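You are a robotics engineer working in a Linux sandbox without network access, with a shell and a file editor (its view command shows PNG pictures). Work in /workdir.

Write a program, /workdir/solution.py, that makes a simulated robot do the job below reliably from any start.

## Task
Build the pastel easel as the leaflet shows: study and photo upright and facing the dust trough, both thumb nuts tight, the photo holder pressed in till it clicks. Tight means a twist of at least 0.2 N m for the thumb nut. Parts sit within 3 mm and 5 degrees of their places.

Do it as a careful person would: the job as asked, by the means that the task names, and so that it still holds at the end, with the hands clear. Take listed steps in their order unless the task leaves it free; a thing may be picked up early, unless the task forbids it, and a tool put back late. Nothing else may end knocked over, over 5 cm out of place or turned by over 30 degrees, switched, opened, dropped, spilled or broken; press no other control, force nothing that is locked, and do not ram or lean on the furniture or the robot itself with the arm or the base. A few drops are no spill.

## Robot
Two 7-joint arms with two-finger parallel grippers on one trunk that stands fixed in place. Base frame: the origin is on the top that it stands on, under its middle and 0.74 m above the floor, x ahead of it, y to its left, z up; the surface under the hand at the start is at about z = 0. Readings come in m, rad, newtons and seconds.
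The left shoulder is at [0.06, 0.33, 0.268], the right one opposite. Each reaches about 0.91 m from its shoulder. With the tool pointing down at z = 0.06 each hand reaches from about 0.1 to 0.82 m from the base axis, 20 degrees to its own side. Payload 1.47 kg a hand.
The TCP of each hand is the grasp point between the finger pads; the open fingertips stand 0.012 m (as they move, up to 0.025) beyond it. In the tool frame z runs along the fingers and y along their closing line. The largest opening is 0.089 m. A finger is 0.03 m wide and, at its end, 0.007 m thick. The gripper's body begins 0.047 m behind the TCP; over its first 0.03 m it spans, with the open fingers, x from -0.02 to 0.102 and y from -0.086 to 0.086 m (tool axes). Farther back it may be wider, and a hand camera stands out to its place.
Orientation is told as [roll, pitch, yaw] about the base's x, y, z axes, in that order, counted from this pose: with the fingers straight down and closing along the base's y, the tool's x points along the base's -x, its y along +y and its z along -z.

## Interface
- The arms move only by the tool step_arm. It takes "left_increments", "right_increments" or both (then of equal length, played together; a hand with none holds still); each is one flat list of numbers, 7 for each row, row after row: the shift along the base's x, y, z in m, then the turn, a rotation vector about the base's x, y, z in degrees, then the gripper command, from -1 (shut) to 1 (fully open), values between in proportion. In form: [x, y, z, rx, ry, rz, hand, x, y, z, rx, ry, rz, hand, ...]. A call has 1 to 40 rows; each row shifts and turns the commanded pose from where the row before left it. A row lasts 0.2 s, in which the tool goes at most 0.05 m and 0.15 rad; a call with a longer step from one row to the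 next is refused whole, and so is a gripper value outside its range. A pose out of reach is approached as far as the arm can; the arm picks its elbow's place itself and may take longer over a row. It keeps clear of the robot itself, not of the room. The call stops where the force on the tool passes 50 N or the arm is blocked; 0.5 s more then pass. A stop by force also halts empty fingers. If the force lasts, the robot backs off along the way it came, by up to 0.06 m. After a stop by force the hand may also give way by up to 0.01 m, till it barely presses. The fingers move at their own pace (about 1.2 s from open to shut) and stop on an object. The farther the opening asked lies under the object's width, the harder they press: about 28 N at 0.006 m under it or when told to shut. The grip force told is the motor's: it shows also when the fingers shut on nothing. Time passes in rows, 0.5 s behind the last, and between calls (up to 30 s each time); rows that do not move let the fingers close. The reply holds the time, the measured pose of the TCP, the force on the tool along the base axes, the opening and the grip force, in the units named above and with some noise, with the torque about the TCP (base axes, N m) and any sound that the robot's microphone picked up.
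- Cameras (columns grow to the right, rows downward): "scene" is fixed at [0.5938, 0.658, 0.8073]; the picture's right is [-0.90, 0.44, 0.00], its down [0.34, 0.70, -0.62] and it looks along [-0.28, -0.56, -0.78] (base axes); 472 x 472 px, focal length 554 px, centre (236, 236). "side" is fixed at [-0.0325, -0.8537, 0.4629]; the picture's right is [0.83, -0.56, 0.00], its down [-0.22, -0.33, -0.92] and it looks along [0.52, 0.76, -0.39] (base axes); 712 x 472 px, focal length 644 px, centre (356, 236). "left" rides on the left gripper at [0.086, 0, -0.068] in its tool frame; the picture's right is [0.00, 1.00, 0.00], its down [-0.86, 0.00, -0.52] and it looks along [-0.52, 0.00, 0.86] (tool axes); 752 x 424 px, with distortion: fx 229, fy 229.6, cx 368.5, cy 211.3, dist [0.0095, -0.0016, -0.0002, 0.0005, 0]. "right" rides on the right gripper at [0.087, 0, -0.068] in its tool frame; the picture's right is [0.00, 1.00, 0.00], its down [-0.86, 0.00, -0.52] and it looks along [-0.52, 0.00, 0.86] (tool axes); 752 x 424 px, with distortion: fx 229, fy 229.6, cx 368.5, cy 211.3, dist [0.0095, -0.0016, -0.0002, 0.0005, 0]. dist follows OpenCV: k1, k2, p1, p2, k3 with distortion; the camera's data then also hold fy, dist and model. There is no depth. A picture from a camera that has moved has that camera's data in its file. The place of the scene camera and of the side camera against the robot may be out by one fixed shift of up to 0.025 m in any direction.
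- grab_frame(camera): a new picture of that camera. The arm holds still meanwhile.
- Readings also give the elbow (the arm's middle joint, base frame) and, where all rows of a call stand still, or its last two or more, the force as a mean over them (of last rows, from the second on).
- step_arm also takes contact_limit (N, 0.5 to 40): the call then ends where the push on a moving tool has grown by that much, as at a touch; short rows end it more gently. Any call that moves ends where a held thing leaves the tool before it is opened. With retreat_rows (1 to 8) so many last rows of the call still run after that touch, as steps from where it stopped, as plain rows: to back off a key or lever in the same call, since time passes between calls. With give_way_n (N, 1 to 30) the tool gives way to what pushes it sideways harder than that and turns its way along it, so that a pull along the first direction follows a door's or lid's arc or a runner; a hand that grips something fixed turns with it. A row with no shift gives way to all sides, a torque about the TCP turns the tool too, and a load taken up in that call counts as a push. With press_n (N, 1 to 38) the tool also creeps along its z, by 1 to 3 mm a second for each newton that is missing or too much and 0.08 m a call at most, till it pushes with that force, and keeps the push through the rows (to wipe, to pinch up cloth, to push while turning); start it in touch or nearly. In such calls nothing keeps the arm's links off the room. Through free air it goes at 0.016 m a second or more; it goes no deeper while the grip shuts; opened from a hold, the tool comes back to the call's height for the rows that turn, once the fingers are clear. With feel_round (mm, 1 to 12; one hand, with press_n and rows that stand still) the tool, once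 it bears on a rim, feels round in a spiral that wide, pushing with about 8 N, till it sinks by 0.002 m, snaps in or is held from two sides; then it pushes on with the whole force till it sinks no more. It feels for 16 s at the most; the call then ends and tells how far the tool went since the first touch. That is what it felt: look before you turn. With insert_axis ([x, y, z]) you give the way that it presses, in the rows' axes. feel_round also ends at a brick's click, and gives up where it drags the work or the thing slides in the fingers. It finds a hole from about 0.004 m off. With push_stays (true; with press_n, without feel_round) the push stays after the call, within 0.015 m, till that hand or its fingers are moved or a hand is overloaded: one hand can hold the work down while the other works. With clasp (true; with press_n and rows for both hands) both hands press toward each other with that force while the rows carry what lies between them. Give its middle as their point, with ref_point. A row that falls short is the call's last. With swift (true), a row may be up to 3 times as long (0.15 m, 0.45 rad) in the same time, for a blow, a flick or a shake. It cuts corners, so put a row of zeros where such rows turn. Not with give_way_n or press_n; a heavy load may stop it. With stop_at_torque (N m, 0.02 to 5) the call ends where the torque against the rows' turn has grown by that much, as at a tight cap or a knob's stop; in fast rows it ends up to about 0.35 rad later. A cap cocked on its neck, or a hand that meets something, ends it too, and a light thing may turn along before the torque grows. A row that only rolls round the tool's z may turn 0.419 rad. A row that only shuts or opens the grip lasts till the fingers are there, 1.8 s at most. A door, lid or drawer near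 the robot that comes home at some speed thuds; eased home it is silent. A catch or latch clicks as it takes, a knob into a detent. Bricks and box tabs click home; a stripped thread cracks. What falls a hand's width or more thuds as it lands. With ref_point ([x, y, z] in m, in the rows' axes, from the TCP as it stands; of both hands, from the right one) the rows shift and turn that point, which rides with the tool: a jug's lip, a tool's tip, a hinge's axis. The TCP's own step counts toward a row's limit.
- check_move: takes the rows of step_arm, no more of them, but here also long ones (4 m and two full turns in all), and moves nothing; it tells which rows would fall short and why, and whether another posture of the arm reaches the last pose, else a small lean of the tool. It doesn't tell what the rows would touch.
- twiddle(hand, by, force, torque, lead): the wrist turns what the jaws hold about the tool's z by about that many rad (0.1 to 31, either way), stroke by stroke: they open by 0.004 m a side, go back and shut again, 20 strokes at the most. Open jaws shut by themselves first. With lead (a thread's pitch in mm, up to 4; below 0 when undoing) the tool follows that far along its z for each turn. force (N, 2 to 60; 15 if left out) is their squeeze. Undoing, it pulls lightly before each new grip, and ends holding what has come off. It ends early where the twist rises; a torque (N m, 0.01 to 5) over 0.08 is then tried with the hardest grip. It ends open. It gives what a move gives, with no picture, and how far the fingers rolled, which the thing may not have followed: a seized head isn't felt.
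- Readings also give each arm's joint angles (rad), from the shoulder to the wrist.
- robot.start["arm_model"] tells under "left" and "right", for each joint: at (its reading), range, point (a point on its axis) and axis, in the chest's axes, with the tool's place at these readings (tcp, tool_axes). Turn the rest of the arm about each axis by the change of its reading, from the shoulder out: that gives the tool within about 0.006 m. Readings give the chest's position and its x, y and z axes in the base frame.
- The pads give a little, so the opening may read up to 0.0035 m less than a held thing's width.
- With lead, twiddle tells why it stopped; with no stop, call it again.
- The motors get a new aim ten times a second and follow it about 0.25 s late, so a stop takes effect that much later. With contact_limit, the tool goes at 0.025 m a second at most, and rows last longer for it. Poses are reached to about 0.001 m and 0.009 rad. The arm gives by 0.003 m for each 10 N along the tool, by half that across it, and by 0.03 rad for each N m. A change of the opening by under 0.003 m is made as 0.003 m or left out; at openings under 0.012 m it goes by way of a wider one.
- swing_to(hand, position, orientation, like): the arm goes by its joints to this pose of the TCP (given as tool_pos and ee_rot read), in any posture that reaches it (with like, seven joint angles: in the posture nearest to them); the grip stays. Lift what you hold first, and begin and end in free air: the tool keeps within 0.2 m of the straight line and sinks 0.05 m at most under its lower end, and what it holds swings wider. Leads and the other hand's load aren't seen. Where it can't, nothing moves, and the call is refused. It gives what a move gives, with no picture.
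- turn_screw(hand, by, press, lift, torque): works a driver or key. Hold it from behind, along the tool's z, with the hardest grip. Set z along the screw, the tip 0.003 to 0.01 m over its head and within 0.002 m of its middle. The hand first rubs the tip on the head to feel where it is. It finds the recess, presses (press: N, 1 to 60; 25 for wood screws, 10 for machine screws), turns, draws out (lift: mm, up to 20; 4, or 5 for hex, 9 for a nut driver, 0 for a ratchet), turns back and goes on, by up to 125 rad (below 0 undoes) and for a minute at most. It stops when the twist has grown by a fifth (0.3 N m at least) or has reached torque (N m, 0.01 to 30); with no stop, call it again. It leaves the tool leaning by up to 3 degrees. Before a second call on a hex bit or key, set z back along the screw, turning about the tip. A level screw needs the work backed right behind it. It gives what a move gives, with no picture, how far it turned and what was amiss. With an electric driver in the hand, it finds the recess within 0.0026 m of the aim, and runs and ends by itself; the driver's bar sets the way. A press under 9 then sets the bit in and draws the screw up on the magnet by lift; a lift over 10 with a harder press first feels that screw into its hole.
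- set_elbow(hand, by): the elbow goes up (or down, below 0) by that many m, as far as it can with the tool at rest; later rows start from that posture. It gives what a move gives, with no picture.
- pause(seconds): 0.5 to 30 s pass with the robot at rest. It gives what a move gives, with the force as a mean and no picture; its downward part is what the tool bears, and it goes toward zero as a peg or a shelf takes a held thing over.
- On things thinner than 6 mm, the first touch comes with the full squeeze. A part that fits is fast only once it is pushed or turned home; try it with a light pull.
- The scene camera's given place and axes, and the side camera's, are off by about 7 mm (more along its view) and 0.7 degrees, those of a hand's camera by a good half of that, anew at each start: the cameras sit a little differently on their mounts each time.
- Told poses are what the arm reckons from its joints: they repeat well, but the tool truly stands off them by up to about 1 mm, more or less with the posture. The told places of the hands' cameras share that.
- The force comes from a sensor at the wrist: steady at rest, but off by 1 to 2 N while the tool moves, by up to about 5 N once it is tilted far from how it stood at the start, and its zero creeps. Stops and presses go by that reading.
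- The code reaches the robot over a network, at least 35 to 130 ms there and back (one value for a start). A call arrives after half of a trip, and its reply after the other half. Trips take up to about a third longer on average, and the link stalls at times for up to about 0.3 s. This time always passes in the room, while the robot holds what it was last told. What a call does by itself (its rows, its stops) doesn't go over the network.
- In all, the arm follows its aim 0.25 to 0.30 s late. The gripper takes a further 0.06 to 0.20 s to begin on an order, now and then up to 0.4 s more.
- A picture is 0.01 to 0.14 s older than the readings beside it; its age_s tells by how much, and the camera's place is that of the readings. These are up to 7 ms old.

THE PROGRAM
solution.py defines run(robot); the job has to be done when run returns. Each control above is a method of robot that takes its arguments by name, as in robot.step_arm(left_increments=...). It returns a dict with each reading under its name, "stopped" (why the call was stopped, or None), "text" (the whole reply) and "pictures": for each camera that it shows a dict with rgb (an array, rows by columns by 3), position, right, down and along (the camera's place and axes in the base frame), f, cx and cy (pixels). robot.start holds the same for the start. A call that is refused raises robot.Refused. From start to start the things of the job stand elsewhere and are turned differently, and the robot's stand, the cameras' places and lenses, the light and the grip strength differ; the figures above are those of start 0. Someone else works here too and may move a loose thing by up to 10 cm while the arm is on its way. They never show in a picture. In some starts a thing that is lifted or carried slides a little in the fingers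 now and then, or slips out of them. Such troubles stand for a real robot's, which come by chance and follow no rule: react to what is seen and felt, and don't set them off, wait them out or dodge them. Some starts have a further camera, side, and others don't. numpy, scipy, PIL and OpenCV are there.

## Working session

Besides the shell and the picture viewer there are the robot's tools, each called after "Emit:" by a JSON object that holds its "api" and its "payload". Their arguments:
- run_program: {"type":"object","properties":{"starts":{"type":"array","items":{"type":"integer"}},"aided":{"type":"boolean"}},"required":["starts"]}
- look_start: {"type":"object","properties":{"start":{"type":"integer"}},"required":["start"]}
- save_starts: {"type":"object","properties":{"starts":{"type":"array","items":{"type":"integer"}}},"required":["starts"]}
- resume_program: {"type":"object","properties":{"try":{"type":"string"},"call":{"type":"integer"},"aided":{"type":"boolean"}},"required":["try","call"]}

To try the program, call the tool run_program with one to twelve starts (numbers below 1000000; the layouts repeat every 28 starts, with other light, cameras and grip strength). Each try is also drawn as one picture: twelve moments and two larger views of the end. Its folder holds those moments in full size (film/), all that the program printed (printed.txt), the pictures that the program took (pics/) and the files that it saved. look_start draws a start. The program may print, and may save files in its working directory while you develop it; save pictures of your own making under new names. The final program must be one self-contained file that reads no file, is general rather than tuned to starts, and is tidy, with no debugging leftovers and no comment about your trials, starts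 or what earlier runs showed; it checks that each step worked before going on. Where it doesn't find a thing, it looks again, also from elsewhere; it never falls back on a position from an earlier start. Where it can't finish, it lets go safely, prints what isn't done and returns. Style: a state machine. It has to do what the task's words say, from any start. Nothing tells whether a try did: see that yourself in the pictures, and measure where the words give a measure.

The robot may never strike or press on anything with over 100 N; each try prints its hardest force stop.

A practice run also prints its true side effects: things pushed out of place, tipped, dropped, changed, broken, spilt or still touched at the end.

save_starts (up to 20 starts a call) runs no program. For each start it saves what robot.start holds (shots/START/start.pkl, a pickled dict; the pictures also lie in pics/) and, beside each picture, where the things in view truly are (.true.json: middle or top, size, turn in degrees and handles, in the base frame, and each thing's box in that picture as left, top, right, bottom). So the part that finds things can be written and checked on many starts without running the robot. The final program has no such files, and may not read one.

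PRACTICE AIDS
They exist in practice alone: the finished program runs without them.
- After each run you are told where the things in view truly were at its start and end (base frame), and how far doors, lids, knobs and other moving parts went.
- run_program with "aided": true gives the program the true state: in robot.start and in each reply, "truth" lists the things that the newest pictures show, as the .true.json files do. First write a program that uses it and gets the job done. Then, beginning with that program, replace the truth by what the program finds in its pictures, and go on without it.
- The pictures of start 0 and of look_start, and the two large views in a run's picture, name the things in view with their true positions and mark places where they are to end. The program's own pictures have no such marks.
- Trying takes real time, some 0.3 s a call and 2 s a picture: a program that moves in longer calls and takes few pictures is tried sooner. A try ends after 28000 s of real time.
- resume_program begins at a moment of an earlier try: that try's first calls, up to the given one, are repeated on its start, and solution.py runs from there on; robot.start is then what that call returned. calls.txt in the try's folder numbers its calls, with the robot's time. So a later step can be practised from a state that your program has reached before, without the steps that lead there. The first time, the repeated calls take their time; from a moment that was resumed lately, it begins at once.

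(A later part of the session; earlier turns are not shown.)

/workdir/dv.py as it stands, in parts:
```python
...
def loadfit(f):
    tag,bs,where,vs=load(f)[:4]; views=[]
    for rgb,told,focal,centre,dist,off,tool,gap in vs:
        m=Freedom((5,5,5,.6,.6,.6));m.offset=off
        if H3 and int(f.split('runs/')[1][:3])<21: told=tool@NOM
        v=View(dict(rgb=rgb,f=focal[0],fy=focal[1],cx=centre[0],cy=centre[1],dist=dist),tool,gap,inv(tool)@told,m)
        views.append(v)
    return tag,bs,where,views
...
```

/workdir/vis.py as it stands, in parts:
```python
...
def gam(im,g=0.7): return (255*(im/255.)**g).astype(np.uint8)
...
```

Emit:
{"api": "run_program", "payload": {"starts": [16,17,18,19,20,21,22,23,24,25,26,27], "aided": true}}

```text
start 16: the program ran to its end; ended at 1274 s after 574 calls; force stops 0; side effects: none; picture: runs/021_start16/film.png
truly, at the start (base frame, m): easel base middle [0.269, 0.085, 0.015], turned 19.0 degrees; grooved post middle [0.3, 0.454, 0.104], turned -91.0 degrees; hand rest fork middle [0.235, 0.455, 0.046], turned -91.0 degrees; grooved post middle [0.299, 0.394, 0.104], turned 89.0 degrees; hand rest fork middle [0.234, 0.405, 0.046], turned -91.0 degrees; mounted sunset study middle [0.369, 0.377, 0.066], turned -91.0 degrees; ledge rail middle [0.344, -0.099, 0.014], turned 174.0 degrees; top rail middle [0.425, -0.241, 0.019], turned 13.0 degrees; small photo card middle [0.318, 0.32, 0.044], turned -91.0 degrees; dust trough middle [0.438, -0.299, 0.023], turned 13.0 degrees; red hand rest stick middle [0.45, -0.355, 0.018], turned 13.0 degrees; thumb nut middle [0.228, 0.351, 0.033], turned -91.0 degrees; thumb nut middle [0.227, 0.301, 0.033], turned -91.0 degrees; photo holder middle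 [0.187, 0.456, 0.008], turned -84.0 degrees; easel leaflet middle [0.566, 0.1, 0.133], turned -86.0 degrees; grey batten rest middle [0.431, -0.268, 0.009], turned -77.0 degrees
truly, at the end (base frame, m): easel base middle [0.269, 0.085, 0.015], turned 19.0 degrees; grooved post middle [0.161, 0.086, 0.108], turned 16.0 degrees; hand rest fork middle [0.405, 0.073, 0.05], turned -162.0 degrees; grooved post middle [0.354, 0.151, 0.108], turned -163.0 degrees; hand rest fork middle [0.168, -0.007, 0.05], turned -161.0 degrees; mounted sunset study middle [0.258, 0.118, 0.118], turned 19.0 degrees; ledge rail middle [0.258, 0.118, 0.044], turned -161.0 degrees; top rail middle [0.258, 0.118, 0.187], turned -161.0 degrees; small photo card middle [0.258, 0.118, 0.231], turned 18.0 degrees; dust trough middle [0.271, 0.077, 0.035], turned 19.0 degrees; red hand rest stick middle [0.287, 0.032, 0.081], turned 18.0 degrees; thumb nut middle [0.354, 0.151, 0.201], turned -176.0 degrees; thumb nut middle [0.161, 0.086, 0.201], turned -47.0 degrees; photo holder middle [0.258, 0.118, 0.199], turned -161.0 degrees; sprayer leaflet middle [0.583, -0.74, 0.133], turned -90.0 degrees; yellow spray head middle [0.32, -0.545, 0.008], turned -90.0 degrees
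truly, parts that move: light switch rocker turns from -7 (shut) to 7 (open) degrees: 7 at the start, 7 to 7 on the way, 7 at the end
The easel is built.

start 17: the program ran to its end; ended at 1185 s after 547 calls; force stops 0; side effects: none; picture: runs/021_start17/film.png
truly, at the start (base frame, m): easel base middle [0.231, 0.039, 0.015], turned 5.0 degrees; grooved post middle [0.314, 0.42, 0.104], turned -97.0 degrees; hand rest fork middle [0.25, 0.428, 0.046], turned -97.0 degrees; grooved post middle [0.307, 0.36, 0.104], turned 83.0 degrees; hand rest fork middle [0.244, 0.378, 0.046], turned -97.0 degrees; mounted sunset study middle [0.375, 0.337, 0.066], turned -97.0 degrees; ledge rail middle [0.295, -0.101, 0.021], turned -8.0 degrees; top rail middle [0.429, -0.172, 0.019], turned -3.0 degrees; small photo card middle [0.318, 0.285, 0.044], turned -97.0 degrees; dust trough middle [0.335, -0.394, 0.011], turned 2.0 degrees; red hand rest stick middle [0.423, -0.289, 0.018], turned -3.0 degrees; thumb nut middle [0.232, 0.324, 0.033], turned -97.0 degrees; thumb nut middle [0.226, 0.275, 0.033], turned -97.0 degrees; photo holder middle [0.242, 0.181, 0.008], turned 149.0 degrees; grey batten rest middle [0.428, -0.2, 0.009], turned -93.0 degrees; easel leaflet middle [0.576, 0.163, 0.133], turned -91.0 degrees
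truly, at the end (base frame, m): easel base middle [0.231, 0.039, 0.015], turned 5.0 degrees; grooved post middle [0.329, 0.083, 0.108], turned -177.0 degrees; hand rest fork middle [0.361, -0.005, 0.05], turned -175.0 degrees; grooved post middle [0.127, 0.064, 0.108], turned 3.0 degrees; hand rest fork middle [0.112, -0.027, 0.05], turned 5.0 degrees; mounted sunset study middle [0.228, 0.074, 0.118], turned 5.0 degrees; ledge rail middle [0.228, 0.074, 0.044], turned -175.0 degrees; top rail middle [0.228, 0.073, 0.187], turned 5.0 degrees; small photo card middle [0.228, 0.073, 0.231], turned 5.0 degrees; dust trough middle [0.231, 0.03, 0.035], turned 5.0 degrees; red hand rest stick middle [0.236, -0.015, 0.081], turned -175.0 degrees; thumb nut middle [0.329, 0.083, 0.201], turned 172.0 degrees; thumb nut middle [0.127, 0.064, 0.201], turned -38.0 degrees; photo holder middle [0.228, 0.073, 0.2], turned -175.0 degrees; sprayer leaflet middle [0.583, -0.74, 0.133], turned -90.0 degrees; yellow spray head middle [0.32, -0.545, 0.008], turned -90.0 degrees
truly, parts that move: light switch rocker turns from -7 (shut) to 7 (open) degrees: 7 at the start, 7 to 7 on the way, 7 at the end
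The easel is built.

start 18: the program ran to its end; ended at 1466 s after 669 calls; force stops 0; side effects: none; picture: runs/021_start18/film.png
truly, at the start (base frame, m): easel base middle [0.176, 0.05, 0.015], turned 85.0 degrees; grooved post middle [0.374, 0.436, 0.104], turned -97.0 degrees; hand rest fork middle [0.31, 0.444, 0.046], turned -97.0 degrees; grooved post middle [0.367, 0.376, 0.104], turned 83.0 degrees; hand rest fork middle [0.303, 0.394, 0.046], turned -97.0 degrees; mounted sunset study middle [0.435, 0.352, 0.066], turned -97.0 degrees; ledge rail middle [0.413, -0.068, 0.017], turned 76.0 degrees; top rail middle [0.36, -0.214, 0.019], turned -15.0 degrees; small photo card middle [0.378, 0.301, 0.044], turned -97.0 degrees; dust trough middle [0.345, -0.272, 0.023], turned -15.0 degrees; red hand rest stick middle [0.33, -0.327, 0.018], turned -15.0 degrees; thumb nut middle [0.292, 0.34, 0.033], turned -97.0 degrees; thumb nut middle [0.285, 0.291, 0.033], turned -97.0 degrees; photo holder middle [0.171, 0.394, 0.008], turned -164.0 degrees; grey parts stand middle [0.36, 0.362, 0.017], turned -97.0 degrees; easel leaflet middle [0.599, 0.063, 0.133], turned -89.0 degrees
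truly, at the end (base frame, m): easel base middle [0.176, 0.05, 0.015], turned 85.0 degrees; grooved post middle [0.131, -0.048, 0.108], turned 82.0 degrees; hand rest fork middle [0.219, -0.079, 0.05], turned -95.0 degrees; grooved post middle [0.15, 0.155, 0.108], turned -98.0 degrees; hand rest fork middle [0.242, 0.169, 0.05], turned -95.0 degrees; mounted sunset study middle [0.141, 0.053, 0.118], turned 85.0 degrees; ledge rail middle [0.141, 0.054, 0.044], turned 85.0 degrees; top rail middle [0.14, 0.053, 0.187], turned 85.0 degrees; small photo card middle [0.141, 0.054, 0.231], turned 84.0 degrees; dust trough middle [0.184, 0.05, 0.035], turned -95.0 degrees; red hand rest stick middle [0.231, 0.045, 0.081], turned 85.0 degrees; thumb nut middle [0.131, -0.048, 0.201], turned 65.0 degrees; thumb nut middle [0.15, 0.155, 0.201], turned 115.0 degrees; photo holder middle [0.14, 0.053, 0.2], turned -95.0 degrees; sprayer leaflet middle [0.583, -0.74, 0.133], turned -90.0 degrees; yellow spray head middle [0.32, -0.545, 0.008], turned -90.0 degrees
The easel is built.

start 19: the program ran to its end; ended at 1232 s after 538 calls; force stops 0; side effects: none; picture: runs/021_start19/film.png
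truly, at the start (base frame, m): easel base middle [0.28, 0.0, 0.015], turned 153.0 degrees; grooved post middle [0.397, 0.391, 0.104], turned -110.0 degrees; hand rest fork middle [0.336, 0.413, 0.046], turned -110.0 degrees; grooved post middle [0.377, 0.334, 0.104], turned 70.0 degrees; hand rest fork middle [0.319, 0.366, 0.046], turned -110.0 degrees; mounted sunset study middle [0.438, 0.296, 0.066], turned -110.0 degrees; ledge rail middle [0.393, -0.215, 0.026], turned -18.0 degrees; top rail middle [0.375, -0.27, 0.019], turned -18.0 degrees; small photo card middle [0.372, 0.259, 0.044], turned -110.0 degrees; dust trough middle [0.356, -0.326, 0.023], turned -18.0 degrees; red hand rest stick middle [0.338, -0.381, 0.018], turned -18.0 degrees; thumb nut middle [0.296, 0.316, 0.033], turned -110.0 degrees; thumb nut middle [0.279, 0.269, 0.033], turned -110.0 degrees; photo holder middle [0.516, 0.026, 0.008], turned -119.0 degrees; grey parts stand middle [0.367, 0.322, 0.017], turned -110.0 degrees; easel leaflet middle [0.643, 0.0, 0.133], turned -90.0 degrees
truly, at the end (base frame, m): easel base middle [0.28, 0.0, 0.015], turned 153.0 degrees; grooved post middle [0.355, -0.077, 0.108], turned 151.0 degrees; hand rest fork middle [0.416, -0.007, 0.05], turned 154.0 degrees; grooved post middle [0.173, 0.014, 0.108], turned -28.0 degrees; hand rest fork middle [0.193, 0.105, 0.05], turned 154.0 degrees; mounted sunset study middle [0.264, -0.031, 0.118], turned 154.0 degrees; ledge rail middle [0.264, -0.031, 0.044], turned 154.0 degrees; top rail middle [0.264, -0.032, 0.187], turned 154.0 degrees; small photo card middle [0.263, -0.031, 0.231], turned 154.0 degrees; dust trough middle [0.283, 0.008, 0.035], turned -27.0 degrees; red hand rest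 stick middle [0.304, 0.05, 0.081], turned 153.0 degrees; thumb nut middle [0.355, -0.077, 0.201], turned 136.0 degrees; thumb nut middle [0.173, 0.014, 0.201], turned 106.0 degrees; photo holder middle [0.264, -0.032, 0.2], turned -26.0 degrees; red spray head middle [0.3, -0.595, 0.008], turned -90.0 degrees; small yellow bottle middle [0.3, -0.52, 0.056], turned -75.0 degrees
The easel is built.

start 20: the program ran to its end; ended at 1993 s after 482 calls; force stops 0; side effects: none; picture: runs/021_start20/film.png
truly, at the start (base frame, m): easel base middle [0.264, -0.12, 0.015], turned -179.0 degrees; grooved post middle [0.386, 0.283, 0.104], turned -90.0 degrees; hand rest fork middle [0.321, 0.284, 0.046], turned -90.0 degrees; grooved post middle [0.385, 0.223, 0.104], turned 90.0 degrees; hand rest fork middle [0.32, 0.234, 0.046], turned -90.0 degrees; mounted sunset study middle [0.456, 0.208, 0.066], turned -90.0 degrees; ledge rail middle [0.43, -0.252, 0.014], turned 4.0 degrees; top rail middle [0.279, -0.4, 0.019], turned -29.0 degrees; small photo card middle [0.406, 0.15, 0.044], turned -90.0 degrees; dust trough middle [0.25, -0.452, 0.023], turned -29.0 degrees; red hand rest stick middle [0.223, -0.502, 0.018], turned -29.0 degrees; thumb nut middle [0.315, 0.179, 0.033], turned -90.0 degrees; thumb nut middle [0.315, 0.129, 0.033], turned -90.0 degrees; photo holder middle [0.38, 0.056, 0.008], turned 39.0 degrees; easel leaflet middle [0.643, -0.08, 0.133], turned -89.0 degrees; grey parts stand middle [0.38, 0.208, 0.017], turned -90.0 degrees
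truly, at the end (base frame, m): easel base middle [0.263, -0.12, 0.015], turned -179.0 degrees; grooved post middle [0.366, -0.153, 0.108], turned 178.0 degrees; hand rest fork middle [0.321, 0.284, 0.046], turned -90.0 degrees; grooved post middle [0.162, -0.157, 0.108], turned -1.0 degrees; hand rest fork middle [0.321, 0.234, 0.046], turned -90.0 degrees; mounted sunset study middle [0.265, -0.154, 0.118], turned -178.0 degrees; ledge rail middle [0.264, -0.155, 0.044], turned 1.0 degrees; top rail middle [0.265, -0.155, 0.187], turned 1.0 degrees; small photo card middle [0.405, 0.15, 0.044], turned -90.0 degrees; dust trough middle [0.25, -0.452, 0.023], turned -29.0 degrees; red hand rest stick middle [0.223, -0.502, 0.018], turned -29.0 degrees; thumb nut middle [0.366, -0.153, 0.201], turned 161.0 degrees; thumb nut middle [0.163, -0.157, 0.203], turned 51.0 degrees; photo holder middle [0.38, 0.056, 0.008], turned 39.0 degrees; small yellow bottle middle [0.3, -0.62, 0.056], turned -75.0 degrees; small teal bottle middle [0.38, -0.62, 0.056], turned -105.0 degrees
Not done: nut 2, holder, photo, trough, fork 1, fork 2, stick. Last setback: nut 2 is not tight on the rail

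start 21: the program ran to its end; ended at 1208 s after 521 calls; force stops 0; side effects: none; picture: runs/021_start21/film.png
truly, at the start (base frame, m): easel base middle [0.354, 0.046, 0.015], turned -75.0 degrees; grooved post middle [0.389, 0.415, 0.104], turned -90.0 degrees; hand rest fork middle [0.324, 0.415, 0.046], turned -90.0 degrees; grooved post middle [0.389, 0.355, 0.104], turned 90.0 degrees; hand rest fork middle [0.324, 0.365, 0.046], turned -90.0 degrees; mounted sunset study middle [0.46, 0.34, 0.066], turned -90.0 degrees; ledge rail middle [0.323, -0.193, 0.023], turned -175.0 degrees; top rail middle [0.425, -0.246, 0.019], turned 3.0 degrees; small photo card middle [0.41, 0.282, 0.044], turned -90.0 degrees; dust trough middle [0.428, -0.306, 0.023], turned 3.0 degrees; red hand rest stick middle [0.432, -0.363, 0.018], turned 3.0 degrees; thumb nut middle [0.319, 0.31, 0.033], turned -90.0 degrees; thumb nut middle [0.319, 0.26, 0.033], turned -90.0 degrees; photo holder middle [0.356, 0.473, 0.008], turned -15.0 degrees; grey batten rest middle [0.426, -0.274, 0.009], turned -87.0 degrees; easel leaflet middle [0.641, 0.074, 0.133], turned -93.0 degrees
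truly, at the end (base frame, m): easel base middle [0.354, 0.046, 0.015], turned -74.0 degrees; grooved post middle [0.36, 0.154, 0.108], turned -77.0 degrees; hand rest fork middle [0.334, -0.089, 0.05], turned 106.0 degrees; grooved post middle [0.415, -0.043, 0.108], turned 103.0 degrees; hand rest fork middle [0.267, 0.152, 0.05], turned 106.0 degrees; mounted sunset study middle [0.388, 0.055, 0.118], turned -74.0 degrees; ledge rail middle [0.388, 0.055, 0.044], turned 106.0 degrees; top rail middle [0.387, 0.055, 0.187], turned -74.0 degrees; small photo card middle [0.388, 0.054, 0.231], turned -74.0 degrees; dust trough middle [0.345, 0.044, 0.035], turned 106.0 degrees; red hand rest stick middle [0.301, 0.031, 0.081], turned 105.0 degrees; thumb nut middle [0.415, -0.043, 0.201], turned 87.0 degrees; thumb nut middle [0.36, 0.154, 0.201], turned -50.0 degrees; photo holder middle [0.387, 0.055, 0.199], turned 106.0 degrees; red spray head middle [0.3, -0.545, 0.008], turned -90.0 degrees; yellow spray head middle [0.37, -0.545, 0.008], turned -90.0 degrees
The easel is built.

start 22: the program ran to its end; ended at 1217 s after 539 calls; force stops 0; side effects: none; picture: runs/021_start22/film.png
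truly, at the start (base frame, m): easel base middle [0.272, 0.125, 0.015], turned -162.0 degrees; grooved post middle [0.327, 0.468, 0.104], turned -76.0 degrees; hand rest fork middle [0.264, 0.452, 0.046], turned -76.0 degrees; grooved post middle [0.342, 0.41, 0.104], turned 104.0 degrees; hand rest fork middle [0.276, 0.403, 0.046], turned -76.0 degrees; mounted sunset study middle [0.414, 0.413, 0.066], turned -76.0 degrees; ledge rail middle [0.31, -0.084, 0.026], turned 13.0 degrees; top rail middle [0.323, -0.14, 0.019], turned 13.0 degrees; small photo card middle [0.38, 0.344, 0.044], turned -76.0 degrees; dust trough middle [0.423, -0.338, 0.011], turned -167.0 degrees; red hand rest stick middle [0.348, -0.254, 0.018], turned 13.0 degrees; thumb nut middle [0.285, 0.349, 0.033], turned -76.0 degrees; thumb nut middle [0.298, 0.3, 0.033], turned -76.0 degrees; photo holder middle [0.512, 0.331, 0.008], turned -90.0 degrees; grey batten rest middle [0.329, -0.167, 0.009], turned -77.0 degrees; grey parts stand middle [0.341, 0.394, 0.017], turned -76.0 degrees
truly, at the end (base frame, m): easel base middle [0.272, 0.125, 0.015], turned -162.0 degrees; grooved post middle [0.379, 0.123, 0.108], turned -164.0 degrees; hand rest fork middle [0.373, 0.216, 0.05], turned 18.0 degrees; grooved post middle [0.186, 0.06, 0.108], turned 16.0 degrees; hand rest fork middle [0.136, 0.138, 0.05], turned 18.0 degrees; mounted sunset study middle [0.283, 0.092, 0.118], turned -162.0 degrees; ledge rail middle [0.283, 0.092, 0.044], turned -162.0 degrees; top rail middle [0.283, 0.091, 0.187], turned 18.0 degrees; small photo card middle [0.283, 0.091, 0.231], turned -162.0 degrees; dust trough middle [0.269, 0.133, 0.035], turned -162.0 degrees; red hand rest stick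 middle [0.254, 0.177, 0.081], turned 18.0 degrees; thumb nut middle [0.379, 0.123, 0.201], turned 3.0 degrees; thumb nut middle [0.186, 0.06, 0.201], turned -86.0 degrees; photo holder middle [0.283, 0.091, 0.199], turned -161.0 degrees; pump stand middle [0.38, -0.958, 0.046], turned 0.0 degrees; red spray head middle [0.3, -0.495, 0.008], turned -90.0 degrees
The easel is built.

start 23: the program ran to its end; ended at 1201 s after 522 calls; force stops 0; side effects: none; picture: runs/021_start23/film.png
truly, at the start (base frame, m): easel base middle [0.352, 0.053, 0.015], turned 83.0 degrees; grooved post middle [0.358, 0.439, 0.104], turned -86.0 degrees; hand rest fork middle [0.293, 0.434, 0.046], turned -86.0 degrees; grooved post middle [0.362, 0.379, 0.104], turned 94.0 degrees; hand rest fork middle [0.297, 0.384, 0.046], turned -86.0 degrees; mounted sunset study middle [0.433, 0.369, 0.066], turned -86.0 degrees; ledge rail middle [0.281, -0.205, 0.026], turned 3.0 degrees; top rail middle [0.284, -0.262, 0.019], turned 3.0 degrees; small photo card middle [0.388, 0.308, 0.044], turned -86.0 degrees; dust trough middle [0.287, -0.322, 0.023], turned 3.0 degrees; red hand rest stick middle [0.291, -0.379, 0.018], turned 3.0 degrees; thumb nut middle [0.296, 0.329, 0.033], turned -86.0 degrees; thumb nut middle [0.299, 0.279, 0.033], turned -86.0 degrees; photo holder middle [0.182, 0.078, 0.008], turned -64.0 degrees; easel leaflet middle [0.591, 0.037, 0.133], turned -89.0 degrees; grey parts stand middle [0.358, 0.364, 0.017], turned -86.0 degrees
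truly, at the end (base frame, m): easel base middle [0.352, 0.053, 0.015], turned 83.0 degrees; grooved post middle [0.305, -0.044, 0.108], turned 81.0 degrees; hand rest fork middle [0.293, 0.434, 0.046], turned -86.0 degrees; grooved post middle [0.329, 0.159, 0.108], turned -99.0 degrees; hand rest fork middle [0.296, 0.384, 0.046], turned -86.0 degrees; mounted sunset study middle [0.318, 0.057, 0.118], turned 84.0 degrees; ledge rail middle [0.317, 0.057, 0.044], turned 83.0 degrees; top rail middle [0.317, 0.057, 0.187], turned 84.0 degrees; small photo card middle [0.388, 0.308, 0.044], turned -86.0 degrees; dust trough middle [0.287, -0.322, 0.023], turned 3.0 degrees; red hand rest stick middle [0.291, -0.379, 0.018], turned 3.0 degrees; thumb nut middle [0.305, -0.044, 0.201], turned 63.0 degrees; thumb nut middle [0.329, 0.159, 0.201], turned -107.0 degrees; photo holder middle [0.225, -0.18, 0.017], turned 123.0 degrees; sprayer leaflet middle [0.583, -0.74, 0.133], turned -90.0 degrees; yellow spray head middle [0.32, -0.545, 0.008], turned -90.0 degrees
truly, parts that move: light switch rocker turns from -7 (shut) to 7 (open) degrees: 7 at the start, 7 to 7 on the way, 7 at the end
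Not done: holder, photo, trough, fork 1, fork 2, stick. Last setback: the holder is not where it was

start 24: the program ran to its end; ended at 1389 s after 670 calls; force stops 0; side effects: none; picture: runs/021_start24/film.png
truly, at the start (base frame, m): easel base middle [0.255, 0.095, 0.015], turned -166.0 degrees; grooved post middle [0.325, 0.455, 0.104], turned -87.0 degrees; hand rest fork middle [0.26, 0.451, 0.046], turned -87.0 degrees; grooved post middle [0.329, 0.395, 0.104], turned 93.0 degrees; hand rest fork middle [0.263, 0.401, 0.046], turned -87.0 degrees; mounted sunset study middle [0.4, 0.384, 0.066], turned -87.0 degrees; ledge rail middle [0.333, -0.13, 0.026], turned -172.0 degrees; top rail middle [0.458, 0.131, 0.007], turned -87.0 degrees; small photo card middle [0.353, 0.323, 0.044], turned -87.0 degrees; dust trough middle [0.365, -0.247, 0.023], turned 7.0 degrees; red hand rest stick middle [0.371, -0.304, 0.018], turned 7.0 degrees; thumb nut middle [0.261, 0.346, 0.033], turned -87.0 degrees; thumb nut middle [0.264, 0.296, 0.033], turned -87.0 degrees; photo holder middle [0.19, 0.422, 0.008], turned -35.0 degrees; grey parts stand middle [0.324, 0.38, 0.017], turned -87.0 degrees; easel leaflet middle [0.593, 0.1, 0.133], turned -90.0 degrees
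truly, at the end (base frame, m): easel base middle [0.255, 0.095, 0.015], turned -166.0 degrees; grooved post middle [0.362, 0.086, 0.108], turned -168.0 degrees; hand rest fork middle [0.12, 0.118, 0.05], turned -166.0 degrees; grooved post middle [0.165, 0.036, 0.108], turned 12.0 degrees; hand rest fork middle [0.362, 0.179, 0.05], turned 14.0 degrees; mounted sunset study middle [0.264, 0.062, 0.118], turned -165.0 degrees; ledge rail middle [0.264, 0.062, 0.044], turned 14.0 degrees; top rail middle [0.263, 0.061, 0.187], turned -166.0 degrees; small photo card middle [0.263, 0.059, 0.231], turned -165.0 degrees; dust trough middle [0.254, 0.104, 0.035], turned 14.0 degrees; red hand rest stick middle [0.242, 0.149, 0.081], turned -166.0 degrees; thumb nut middle [0.362, 0.086, 0.201], turned -178.0 degrees; thumb nut middle [0.165, 0.036, 0.201], turned 94.0 degrees; photo holder middle [0.263, 0.061, 0.199], turned -165.0 degrees; pump stand middle [0.33, -0.958, 0.046], turned 0.0 degrees; sprayer leaflet middle [0.583, -0.69, 0.133], turned -90.0 degrees
The easel is built.

start 25: the program ran to its end; ended at 1265 s after 573 calls; force stops 0; side effects: none; picture: runs/021_start25/film.png
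truly, at the start (base frame, m): easel base middle [0.269, 0.068, 0.015], turned 9.0 degrees; grooved post middle [0.277, 0.409, 0.104], turned -73.0 degrees; hand rest fork middle [0.215, 0.39, 0.046], turned -73.0 degrees; grooved post middle [0.295, 0.352, 0.104], turned 107.0 degrees; hand rest fork middle [0.23, 0.342, 0.046], turned -73.0 degrees; mounted sunset study middle [0.367, 0.358, 0.066], turned -73.0 degrees; ledge rail middle [0.315, -0.12, 0.026], turned -4.0 degrees; top rail middle [0.311, -0.177, 0.019], turned -4.0 degrees; small photo card middle [0.336, 0.288, 0.044], turned -73.0 degrees; dust trough middle [0.401, -0.388, 0.011], turned -8.0 degrees; red hand rest stick middle [0.304, -0.294, 0.018], turned -4.0 degrees; thumb nut middle [0.242, 0.288, 0.033], turned -73.0 degrees; thumb nut middle [0.256, 0.24, 0.033], turned -73.0 degrees; photo holder middle [0.36, 0.502, 0.008], turned -82.0 degrees; easel leaflet middle [0.571, 0.109, 0.133], turned -86.0 degrees; grey parts stand middle [0.295, 0.336, 0.017], turned -73.0 degrees
truly, at the end (base frame, m): easel base middle [0.269, 0.068, 0.015], turned 9.0 degrees; grooved post middle [0.163, 0.085, 0.108], turned 7.0 degrees; hand rest fork middle [0.155, -0.007, 0.05], turned -171.0 degrees; grooved post middle [0.364, 0.119, 0.108], turned -172.0 degrees; hand rest fork middle [0.402, 0.034, 0.05], turned -170.0 degrees; mounted sunset study middle [0.264, 0.102, 0.118], turned 10.0 degrees; ledge rail middle [0.263, 0.102, 0.044], turned -170.0 degrees; top rail middle [0.263, 0.101, 0.187], turned 9.0 degrees; small photo card middle [0.262, 0.101, 0.231], turned 10.0 degrees; dust trough middle [0.27, 0.059, 0.035], turned -171.0 degrees; red hand rest stick middle [0.278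, 0.013, 0.081], turned -170.0 degrees; thumb nut middle [0.364, 0.119, 0.201], turned 168.0 degrees; thumb nut middle [0.163, 0.085, 0.201], turned -100.0 degrees; photo holder middle [0.263, 0.101, 0.199], turned 10.0 degrees; sprayer leaflet middle [0.583, -0.74, 0.133], turned -90.0 degrees; yellow spray head middle [0.32, -0.545, 0.008], turned -90.0 degrees
The easel is built.

start 26: the program ran to its end; ended at 1245 s after 536 calls; force stops 0; side effects: none; picture: runs/021_start26/film.png
truly, at the start (base frame, m): easel base middle [0.327, 0.215, 0.015], turned 163.0 degrees; grooved post middle [0.391, 0.604, 0.104], turned -82.0 degrees; hand rest fork middle [0.326, 0.595, 0.046], turned -82.0 degrees; grooved post middle [0.399, 0.545, 0.104], turned 98.0 degrees; hand rest fork middle [0.334, 0.545, 0.046], turned -82.0 degrees; mounted sunset study middle [0.471, 0.54, 0.066], turned -82.0 degrees; ledge rail middle [0.301, 0.013, 0.026], turned 153.0 degrees; top rail middle [0.293, -0.051, 0.019], turned -27.0 degrees; small photo card middle [0.43, 0.476, 0.044], turned -82.0 degrees; dust trough middle [0.266, -0.105, 0.023], turned -27.0 degrees; red hand rest stick middle [0.241, -0.156, 0.018], turned -27.0 degrees; thumb nut middle [0.337, 0.49, 0.033], turned -82.0 degrees; thumb nut middle [0.344, 0.441, 0.033], turned -82.0 degrees; photo holder middle [0.291, 0.511, 0.008], turned -4.0 degrees; grey batten rest middle [0.281, -0.076, 0.009], turned -117.0 degrees; grey parts stand middle [0.397, 0.529, 0.017], turned -82.0 degrees
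truly, at the end (base frame, m): easel base middle [0.327, 0.215, 0.015], turned 163.0 degrees; grooved post middle [0.414, 0.152, 0.108], turned 161.0 degrees; hand rest fork middle [0.326, 0.595, 0.046], turned -82.0 degrees; grooved post middle [0.22, 0.211, 0.108], turned -19.0 degrees; hand rest fork middle [0.333, 0.545, 0.046], turned -82.0 degrees; mounted sunset study middle [0.318, 0.182, 0.118], turned 163.0 degrees; ledge rail middle [0.317, 0.182, 0.044], turned -17.0 degrees; top rail middle [0.317, 0.181, 0.187], turned -17.0 degrees; small photo card middle [0.43, 0.476, 0.044], turned -82.0 degrees; dust trough middle [0.266, -0.105, 0.023], turned -27.0 degrees; red hand rest stick middle [0.241, -0.156, 0.018], turned -27.0 degrees; thumb nut middle [0.414, 0.152, 0.201], turned 150.0 degrees; thumb nut middle [0.22, 0.211, 0.201], turned 107.0 degrees; photo holder middle [0.378, 0.006, 0.015], turned 40.0 degrees; pump stand middle [0.38, -0.858, 0.046], turned 0.0 degrees; grey parts stand middle [0.396, 0.529, 0.017], turned -82.0 degrees
Not done: holder, photo, trough, fork 1, fork 2, stick. Last setback: the holder is not where it was

start 27: the program ran to its end; ended at 1320 s after 643 calls; force stops 0; side effects: none; picture: runs/021_start27/film.png
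truly, at the start (base frame, m): easel base middle [0.228, -0.091, 0.015], turned 4.0 degrees; grooved post middle [0.286, 0.338, 0.104], turned -86.0 degrees; hand rest fork middle [0.221, 0.334, 0.046], turned -86.0 degrees; grooved post middle [0.29, 0.278, 0.104], turned 94.0 degrees; hand rest fork middle [0.224, 0.284, 0.046], turned -86.0 degrees; mounted sunset study middle [0.361, 0.267, 0.066], turned -86.0 degrees; ledge rail middle [0.383, -0.474, 0.014], turned -174.0 degrees; top rail middle [0.313, -0.286, 0.019], turned 11.0 degrees; small photo card middle [0.315, 0.206, 0.044], turned -86.0 degrees; dust trough middle [0.324, -0.345, 0.023], turned 11.0 degrees; red hand rest stick middle [0.335, -0.401, 0.018], turned 11.0 degrees; thumb nut middle [0.223, 0.229, 0.033], turned -86.0 degrees; thumb nut middle [0.226, 0.179, 0.033], turned -86.0 degrees; photo holder middle [0.239, 0.092, 0.008], turned -88.0 degrees; easel leaflet middle [0.567, -0.051, 0.133], turned -89.0 degrees; grey batten rest middle [0.318, -0.314, 0.009], turned -79.0 degrees
truly, at the end (base frame, m): easel base middle [0.228, -0.091, 0.015], turned 4.0 degrees; grooved post middle [0.327, -0.049, 0.108], turned -178.0 degrees; hand rest fork middle [0.356, -0.137, 0.05], turned -176.0 degrees; grooved post middle [0.124, -0.063, 0.108], turned 1.0 degrees; hand rest fork middle [0.107, -0.155, 0.05], turned 4.0 degrees; mounted sunset study middle [0.226, -0.056, 0.118], turned 4.0 degrees; ledge rail middle [0.225, -0.056, 0.044], turned -176.0 degrees; top rail middle [0.226, -0.056, 0.187], turned 4.0 degrees; small photo card middle [0.226, -0.055, 0.231], turned 4.0 degrees; dust trough middle [0.229, -0.1, 0.035], turned -176.0 degrees; red hand rest stick middle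 [0.232, -0.146, 0.081], turned 4.0 degrees; thumb nut middle [0.327, -0.049, 0.201], turned 170.0 degrees; thumb nut middle [0.124, -0.063, 0.201], turned 77.0 degrees; photo holder middle [0.226, -0.056, 0.2], turned 4.0 degrees; small yellow bottle middle [0.299, -0.57, 0.056], turned -75.0 degrees; red spray head middle [0.3, -0.645, 0.008], turned -90.0 degrees
The easel is built.
```

```bash
cd /workdir; for s in 16 17 18 19 20 21 22 23 24 25 26 27; do echo "--- $s"; grep -h "SETBACK\|SLID\|gauged\|squared\|BANNED\|UNWIND\|seen False\|CRASH\|TIGHT \|STOPPED" runs/021_start$s/log.txt | grep -v "found rest\|torque asked" | cut -c1-130 | head -14; done
```

```text
--- 16
[634] TIGHT True 6.1
[843] TIGHT True 6.4
[846] UNWIND [ 1.529 -0.675 -0.483  2.286 -0.293  1.48  -0.78 ]
[1176] SETBACK INSERT the fork 2 does not go in
[1189]    gauged 0.5 [-1.6  0.8  0.5]
--- 17
[647] TIGHT True 6.0
[842] TIGHT True 6.0
[974] SETBACK GRASP the trough is not between the fingers
--- 18
[291] BANNED
[316]    slide [ 0.  -1.6 -3. ] gain 0.21 of 0.64 SLID
[351]    slide [ 0.  -1.6 -3. ] gain 0.17 of 0.66 SLID
[387]    slide [ 0.  -1.6 -3. ] gain 0.23 of 0.66 SLID
[818] TIGHT True 6.1
[1004] TIGHT True 5.9
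[1080] SETBACK PRESS the holder does not click
[1107] SETBACK PRESS the holder does not click
[1134] SETBACK PRESS the holder does not click
[1162] SETBACK PRESS the holder does not click
--- 19
[245] UNWIND [ 2.264 -0.553 -0.976  2.019 -0.449  1.464 -3.058]
[664] TIGHT True 6.0
[869] TIGHT True 6.0
[921]    slide [-0.8  4.  -2.5] gain 0.36 of 0.83 SLID
[931]    gauged 4.7 [-2.4  3.2  4. ]
--- 20
[120] UNWIND [ 2.997 -0.501 -1.632  1.897 -0.525  1.26  -1.707]
[324] UNWIND [ 2.398  1.286 -2.299  2.443  0.813  1.768  2.882]
[372]    slide [0.  0.8 3.5] gain 0.27 of 0.77 SLID
[383]    squared [0.8 0.  0. ]
[703] TIGHT True 6.0
[750]    STOPPED the arm has no room for the strokes
[784]    STOPPED the arm has no room for the strokes
[813]    STOPPED the arm has no room for the strokes
[842]    STOPPED the arm has no room for the strokes
[872] TIGHT False 0.6
[872] SETBACK TIGHTEN nut 2 is not tight on the rail
[876] UNWIND [ 0.087  0.604  1.63   1.719 -0.581  1.471 -2.976]
[898]    STOPPED the arm has no room for the strokes
[921]    STOPPED the arm has no room for the strokes
--- 21
[634] TIGHT True 6.0
[845] TIGHT True 6.0
[849] UNWIND [ 1.286 -0.255 -0.469  2.014 -0.129  1.353 -1.312]
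--- 22
[634] TIGHT True 5.9
[844] TIGHT True 6.1
[860] BANNED
--- 23
[662] TIGHT True 6.1
[866] TIGHT True 6.0
[870] UNWIND [ 1.194 -0.307 -0.351  2.068 -0.106  1.368  0.054]
[948]   found holder fit 56 sup 0.48 seen False [ 211.9 -191.     8. ] [ 90.    0.  115.9] err [-0.3  3.3 -9. ] yaw -8.1 tilt 90.0
[948] SETBACK APPROACH the holder is not where it was
[974]   found holder fit 59 sup 0.47 seen False [ 210. -188.    8.] [ 90.    -0.   117.15] err [-0.1  0.7 -9. ] yaw -6.8 tilt 90.0
[974] SETBACK APPROACH the holder is not where it was
[1020] SETBACK GRASP stopped in row 32 (right hand): the force on the tool changed by as much as was asked; the commanded pose now
[1047]   found holder fit 65 sup 0.47 seen False [ 209.6 -187.1    8. ] [ 90.    -0.   116.79] err [-0.4  0.6 -9. ] yaw -6.2 tilt 
[1047] SETBACK APPROACH the holder is not where it was
[1077]   found holder fit 68 sup 0.46 seen False [ 209.6 -187.5    8. ] [ 90.    -0.   116.08] err [-0.6  0.  -9. ] yaw -6.9 tilt 
[1077] SETBACK APPROACH the holder is not where it was
[1106]   found holder fit 71 sup 0.45 seen False [ 209.8 -187.6    8. ] [ 90.    -0.   118.32] err [-0.5  0.5 -9. ] yaw -4.7 tilt 
[1106] SETBACK APPROACH the holder is not where it was
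--- 24
[212]    slide [ 0.  33.6  1.5] gain 0.38 of 0.65 SLID
[218]    gauged 34.4 [-0.8 34.4  0.5]
[405] UNWIND [ 1.319 -0.593 -0.316  2.286 -0.175  1.422 -2.686]
[668] TIGHT True 6.0
[886] TIGHT True 6.6
[891] UNWIND [ 1.386 -0.614 -0.361  2.286 -0.209  1.431 -2.651]
[966] SETBACK AIM the arm fell short
[967] UNWIND [ 1.88   1.482 -1.874  1.309  0.429  2.426  1.686]
[973] SETBACK GAUGE it found no way there; nothing moved
[988]    gauged 0.3 [-0.8  0.   1. ]
[1025] UNWIND [ 3.058  0.792 -2.478  2.267  0.459  1.543  2.922]
[1144] SETBACK INSERT the trough does not go in
--- 25
[644] TIGHT True 6.0
[848] TIGHT True 6.1
[851] UNWIND [ 1.497 -0.6   -0.459  2.255 -0.257  1.45  -0.951]
[906]    STOPPED stopped in row 3 (left hand): the held thing left the tool; the commanded pose is now the measured one
[908] SETBACK AIM the holder has left the fingers
--- 26
[412]    slide [0.  3.2 3.5] gain 0.22 of 0.71 SLID
[694] TIGHT True 6.0
[890] TIGHT True 6.0
[896] UNWIND [ 0.475 -0.635 -0.014  2.335 -0.005  1.443  1.044]
[970] SETBACK GRASP stopped in row 10 (right hand): the force on the tool changed by as much as was asked; the commanded pose now 
[997]   found holder fit 60 sup 0.45 seen False [365.9  20.1   8. ] [90.    0.   41.83] err [-2.1  0.4 -7. ] yaw 1.8 tilt 90.0/81
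[997] SETBACK APPROACH the holder is not where it was
[1028]   found holder fit 63 sup 0.45 seen False [366.   20.4   8. ] [90.    0.   40.95] err [-2.2  0.4 -7. ] yaw 0.9 tilt 90.0/81
[1028] SETBACK APPROACH the holder is not where it was
[1063]   found holder fit 66 sup 0.43 seen False [365.   19.6   8. ] [90.   0.  43.8] err [-2.3 -0.1 -7. ] yaw 3.8 tilt 90.0/81
[1063] SETBACK APPROACH the holder is not where it was
[1095]   found holder fit 69 sup 0.46 seen False [365.1  19.9   8. ] [90.    0.   42.29] err [-2.5 -0.2 -7. ] yaw 2.3 tilt 90.0/81
[1095] SETBACK APPROACH the holder is not where it was
[1126]   found holder fit 72 sup 0.47 seen False [365.   19.6   8. ] [90.    0.   42.91] err [-2.3 -0.3 -7. ] yaw 2.9 tilt 90.0/81
--- 27
[634] TIGHT True 6.1
[828] TIGHT True 6.0
[1059] SETBACK INSERT the fork 1 does not go in
[1072]    gauged 1.4 [-2.4  0.8  1.5]
[1106] SETBACK INSERT the fork 1 does not go in
[1119]    gauged 0.2 [0. 0. 0.]
[1156] BANNED
[1166] BANNED
[1174] BANNED
[1184] BANNED
[1194] BANNED
[1208] BANNED
[1218] BANNED
```

```bash
cd /workdir && awk '/^\[86[0-9]\]/,/^\[975\]/' runs/021_start23/log.txt | grep -v "^      " | cut -c1-170 | head -50; echo; awk '/^\[89[0-9]\]/,/^\[998\]/' runs/021_start26/log.txt | grep -v "^      "| cut -c1-170 | head -50; grep -h "found rest" runs/021_start2[36]/log.txt | cut -c1-150
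```

```text
[866] twiddle ['time_s: 865.5', 'fingers rolled: 0.628', 'strokes: 2', 'stopped: the twist at the wrist rose to the torque asked for'] [ 0.001  0.003 -0.007]
[866] TIGHT True 6.0
[866] == CHECK nut 2 call 340
[870]   fit 53 
[870] CHECK nut 2 0.63 [-1.5  0.9  1.4] [-0.  -0.1 -0. ]
[870] == PLAN holder call 343
[870] UNWIND [ 1.194 -0.307 -0.351  2.068 -0.106  1.368  0.054]
[876]    unwound [ 0.003 -0.443 -0.002  1.822  0.     1.759  0.   ]
[876] plan holder 0.2 left 0 0
[876] == APPROACH holder call 346
[892]   found holder fit 54 sup 0.75 seen True [197.1  84.9   8. ] [ 90.   0. -64.] err [ 0.1 -0.4 -0. ] yaw -0.0 tilt 90.0/90
[892]   fit 54 
[892]   fit 55 
[892] == GRASP holder call 352
[903] shut 0.032 [-0.2  0.4  0.6] 28.0
[905] == SET_DOWN holder call 358
[915]    touch [-0.4 12.3  0.6] [-0.2  0.3  0. ] [-0.4  0.4  0.7] [ 0.   -0.04  0.01] 0.032
[918] == PLAN holder call 363
[919] plan holder 1.89 right 3 1
[919] == APPROACH holder call 364
[948]   found holder fit 56 sup 0.48 seen False [ 211.9 -191.     8. ] [ 90.    0.  115.9] err [-0.3  3.3 -9. ] yaw -8.1 tilt 90.0/103
[948]   fit 56 
[948]   fit 57 
[948] SETBACK APPROACH the holder is not where it was
[948] == RECOVER holder call 374
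[952] == SEARCH holder call 376
[965]   found holder fit 58 sup 0.63 seen True [ 210.4 -188.     8. ] [ 90.     0.   117.36] err [-0.5  0.1 -9. ] yaw -6.6 tilt 90.0/103
[965]   fit 58 
[965] == PLAN holder call 385
[965] plan holder 3.26 right 2 1
[965] == APPROACH holder call 385
[974]   found holder fit 59 sup 0.47 seen False [ 210. -188.    8.] [ 90.    -0.   117.15] err [-0.1  0.7 -9. ] yaw -6.8 tilt 90.0/103
[974]   fit 59 
[974]   fit 60 
[974] SETBACK APPROACH the holder is not where it was
[974] == RECOVER holder call 391
[978] == SEARCH holder call 393
[994]   found holder fit 61 sup 0.61 seen True [ 210.3 -188.6    8. ] [ 90.   -0.  117.6] err [-0.  -0.1 -9. ] yaw -6.4 tilt 90.0/103
[994]   fit 61 
[994] == PLAN holder call 402
[997] plan holder 2.05 right 1 0
[997] == APPROACH holder call 403
[1010]   found holder fit 62 sup 0.54 seen True [ 210.2 -188.2    8. ] [ 90.    -0.   117.09] err [-0.1 -0.4 -9. ] yaw -6.9 tilt 90.0/103
[1010]   fit 62 
[1010]   fit 63 
[1010] == GRASP holder call 410
[1020] SETBACK GRASP stopped in row 32 (right hand): the force on the tool changed by as much as was asked; the commanded pose now lies on the row's line, as far along as
[1020] == RECOVER holder call 414
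[1024] == SEARCH holder call 416
[1037]   found holder fit 64 sup 0.63 seen True [ 210.  -187.8    8. ] [ 90.    -0.   117.64] err [ 0.  -0.4 -9. ] yaw -5.4 tilt 90.0/103

[890] TIGHT True 6.0
[890] == CHECK nut 2 call 356
[896]   fit 54 
[896] CHECK nut 2 0.86 [0.4 0.2 0.1] [-0.1 -0.   0.1]
[896] == PLAN holder call 359
[896] UNWIND [ 0.475 -0.635 -0.014  2.335 -0.005  1.443  1.044]
[900]    unwound [ 0.007 -0.443 -0.003  1.822 -0.002  1.758 -0.002]
[900] plan holder 2.44 left 108 4
[900] == APPROACH holder call 362
[913]   found holder fit 55 sup 0.86 seen True [292.2 526.6   8. ] [90.   -0.   -3.26] err [-0.3  0.8 -0. ] yaw 0.7 tilt 90.0/90
[913]   fit 55 
[913]   fit 56 
[913] == GRASP holder call 368
[923] shut 0.0328 [0.  0.6 0. ] 27.6
[925] == SET_DOWN holder call 374
[940]    touch [-1.  12.   0.2] [ 0.   0.3 -0. ] [0.  0.6 0.2] [-0.05  0.03  0.01] 0.0328
[942] == PLAN holder call 380
[942] plan holder 1.45 right 1 0
[942] == APPROACH holder call 380
[964]   found holder fit 57 sup 0.54 seen True [364.4  17.6   8. ] [90.    0.   42.34] err [ 1.3  0.8 -7. ] yaw 3.3 tilt 90.0/80
[964]   fit 57 
[964]   fit 58 
[964] == GRASP holder call 388
[970] SETBACK GRASP stopped in row 10 (right hand): the force on the tool changed by as much as was asked; the commanded pose now lies on the row's line, as far along as 
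[970] == RECOVER holder call 392
[973] == SEARCH holder call 394
[986]   found holder fit 59 sup 0.67 seen True [365.6  20.    8. ] [90.    0.   41.78] err [-2.  -0.8 -7. ] yaw 1.8 tilt 90.0/81
[986]   fit 59 
[986] == PLAN holder call 403
[986] plan holder 1.77 right 2 0
[986] == APPROACH holder call 403
[997]   found holder fit 60 sup 0.45 seen False [365.9  20.1   8. ] [90.    0.   41.83] err [-2.1  0.4 -7. ] yaw 1.8 tilt 90.0/81
[997]   fit 60 
[997]   fit 61 
[997] SETBACK APPROACH the holder is not where it was
[997] == RECOVER holder call 409
[1001] == SEARCH holder call 411
[1018]   found holder fit 62 sup 0.67 seen True [365.8  20.3   8. ] [90.    0.   40.78] err [-2.2 -0.8 -7. ] yaw 0.8 tilt 90.0/81
[1018]   fit 62 
[1018] == PLAN holder call 420
[1018] plan holder 1.71 right 2 0
[1018] == APPROACH holder call 420
[1028]   found holder fit 63 sup 0.45 seen False [366.   20.4   8. ] [90.    0.   40.95] err [-2.2  0.4 -7. ] yaw 0.9 tilt 90.0/81
[1028]   fit 63 
[1028]   fit 64 
[1028] SETBACK APPROACH the holder is not where it was
[1028] == RECOVER holder call 426
[1032] == SEARCH holder call 428
[1049]   found holder fit 65 sup 0.67 seen True [365.8  20.1   8. ] [90.    0.   41.77] err [-2.1 -0.6 -7. ] yaw 1.8 tilt 90.0/81
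[1049]   fit 65 
[126]   found rest fit 10 sup 0.33 seen False [ 549.8 -635.3    0. ] [ 0.   -0.   89.94] err [414.2 131.4  -3. ] yaw -3.1 tilt 0.0/0
[134]   found rest fit 10 sup 0.27 seen False [579.2  97.1  -0. ] [ 0.   -0.   92.68] err [-59.9 339.6  -3. ] yaw 29.7 tilt 0.0/0
```

```bash
cd /workdir && cat showfit.py; python - <<'E'
from dev import *
from dv import *
ims=[]
for s,n in((23,58),(26,59)):
    tag,bs,where,views=loadfit(f'runs/021_start{s}/fits/{n:03d}.pkl')
    ims.append(gam(views[0].rgb[:,:,::-1].astype(np.uint8),.7))
    sv=loadfit(f'runs/021_start{s}/fits/001.pkl')[3]
    ims.append(gam(sv[10 if s==23 else 9].rgb[:,:,::-1].astype(np.uint8),.7))
cv2.imwrite('tmp/a.png',np.vstack([np.hstack(ims[:2]),np.hstack(ims[2:])]))
E
```

```text
import sys
from dv import *
ims=[]
for a in sys.argv[1:]:
    r,s,n=a.split(':')
    tag,bs,where,views=loadfit(f'runs/{r}_start{s}/fits/{int(n):03d}.pkl')
    for v in views:
        bodies=[Body(SHAPES[t],b[1],held=b[2]) for t,b in zip(tag,bs)]
        ims.append(draw(v,bodies,s=3 if len(bs)==1 else 1,crop=40 if len(bs)==1 else None))
sheet(ims,min(len(ims),2))
```

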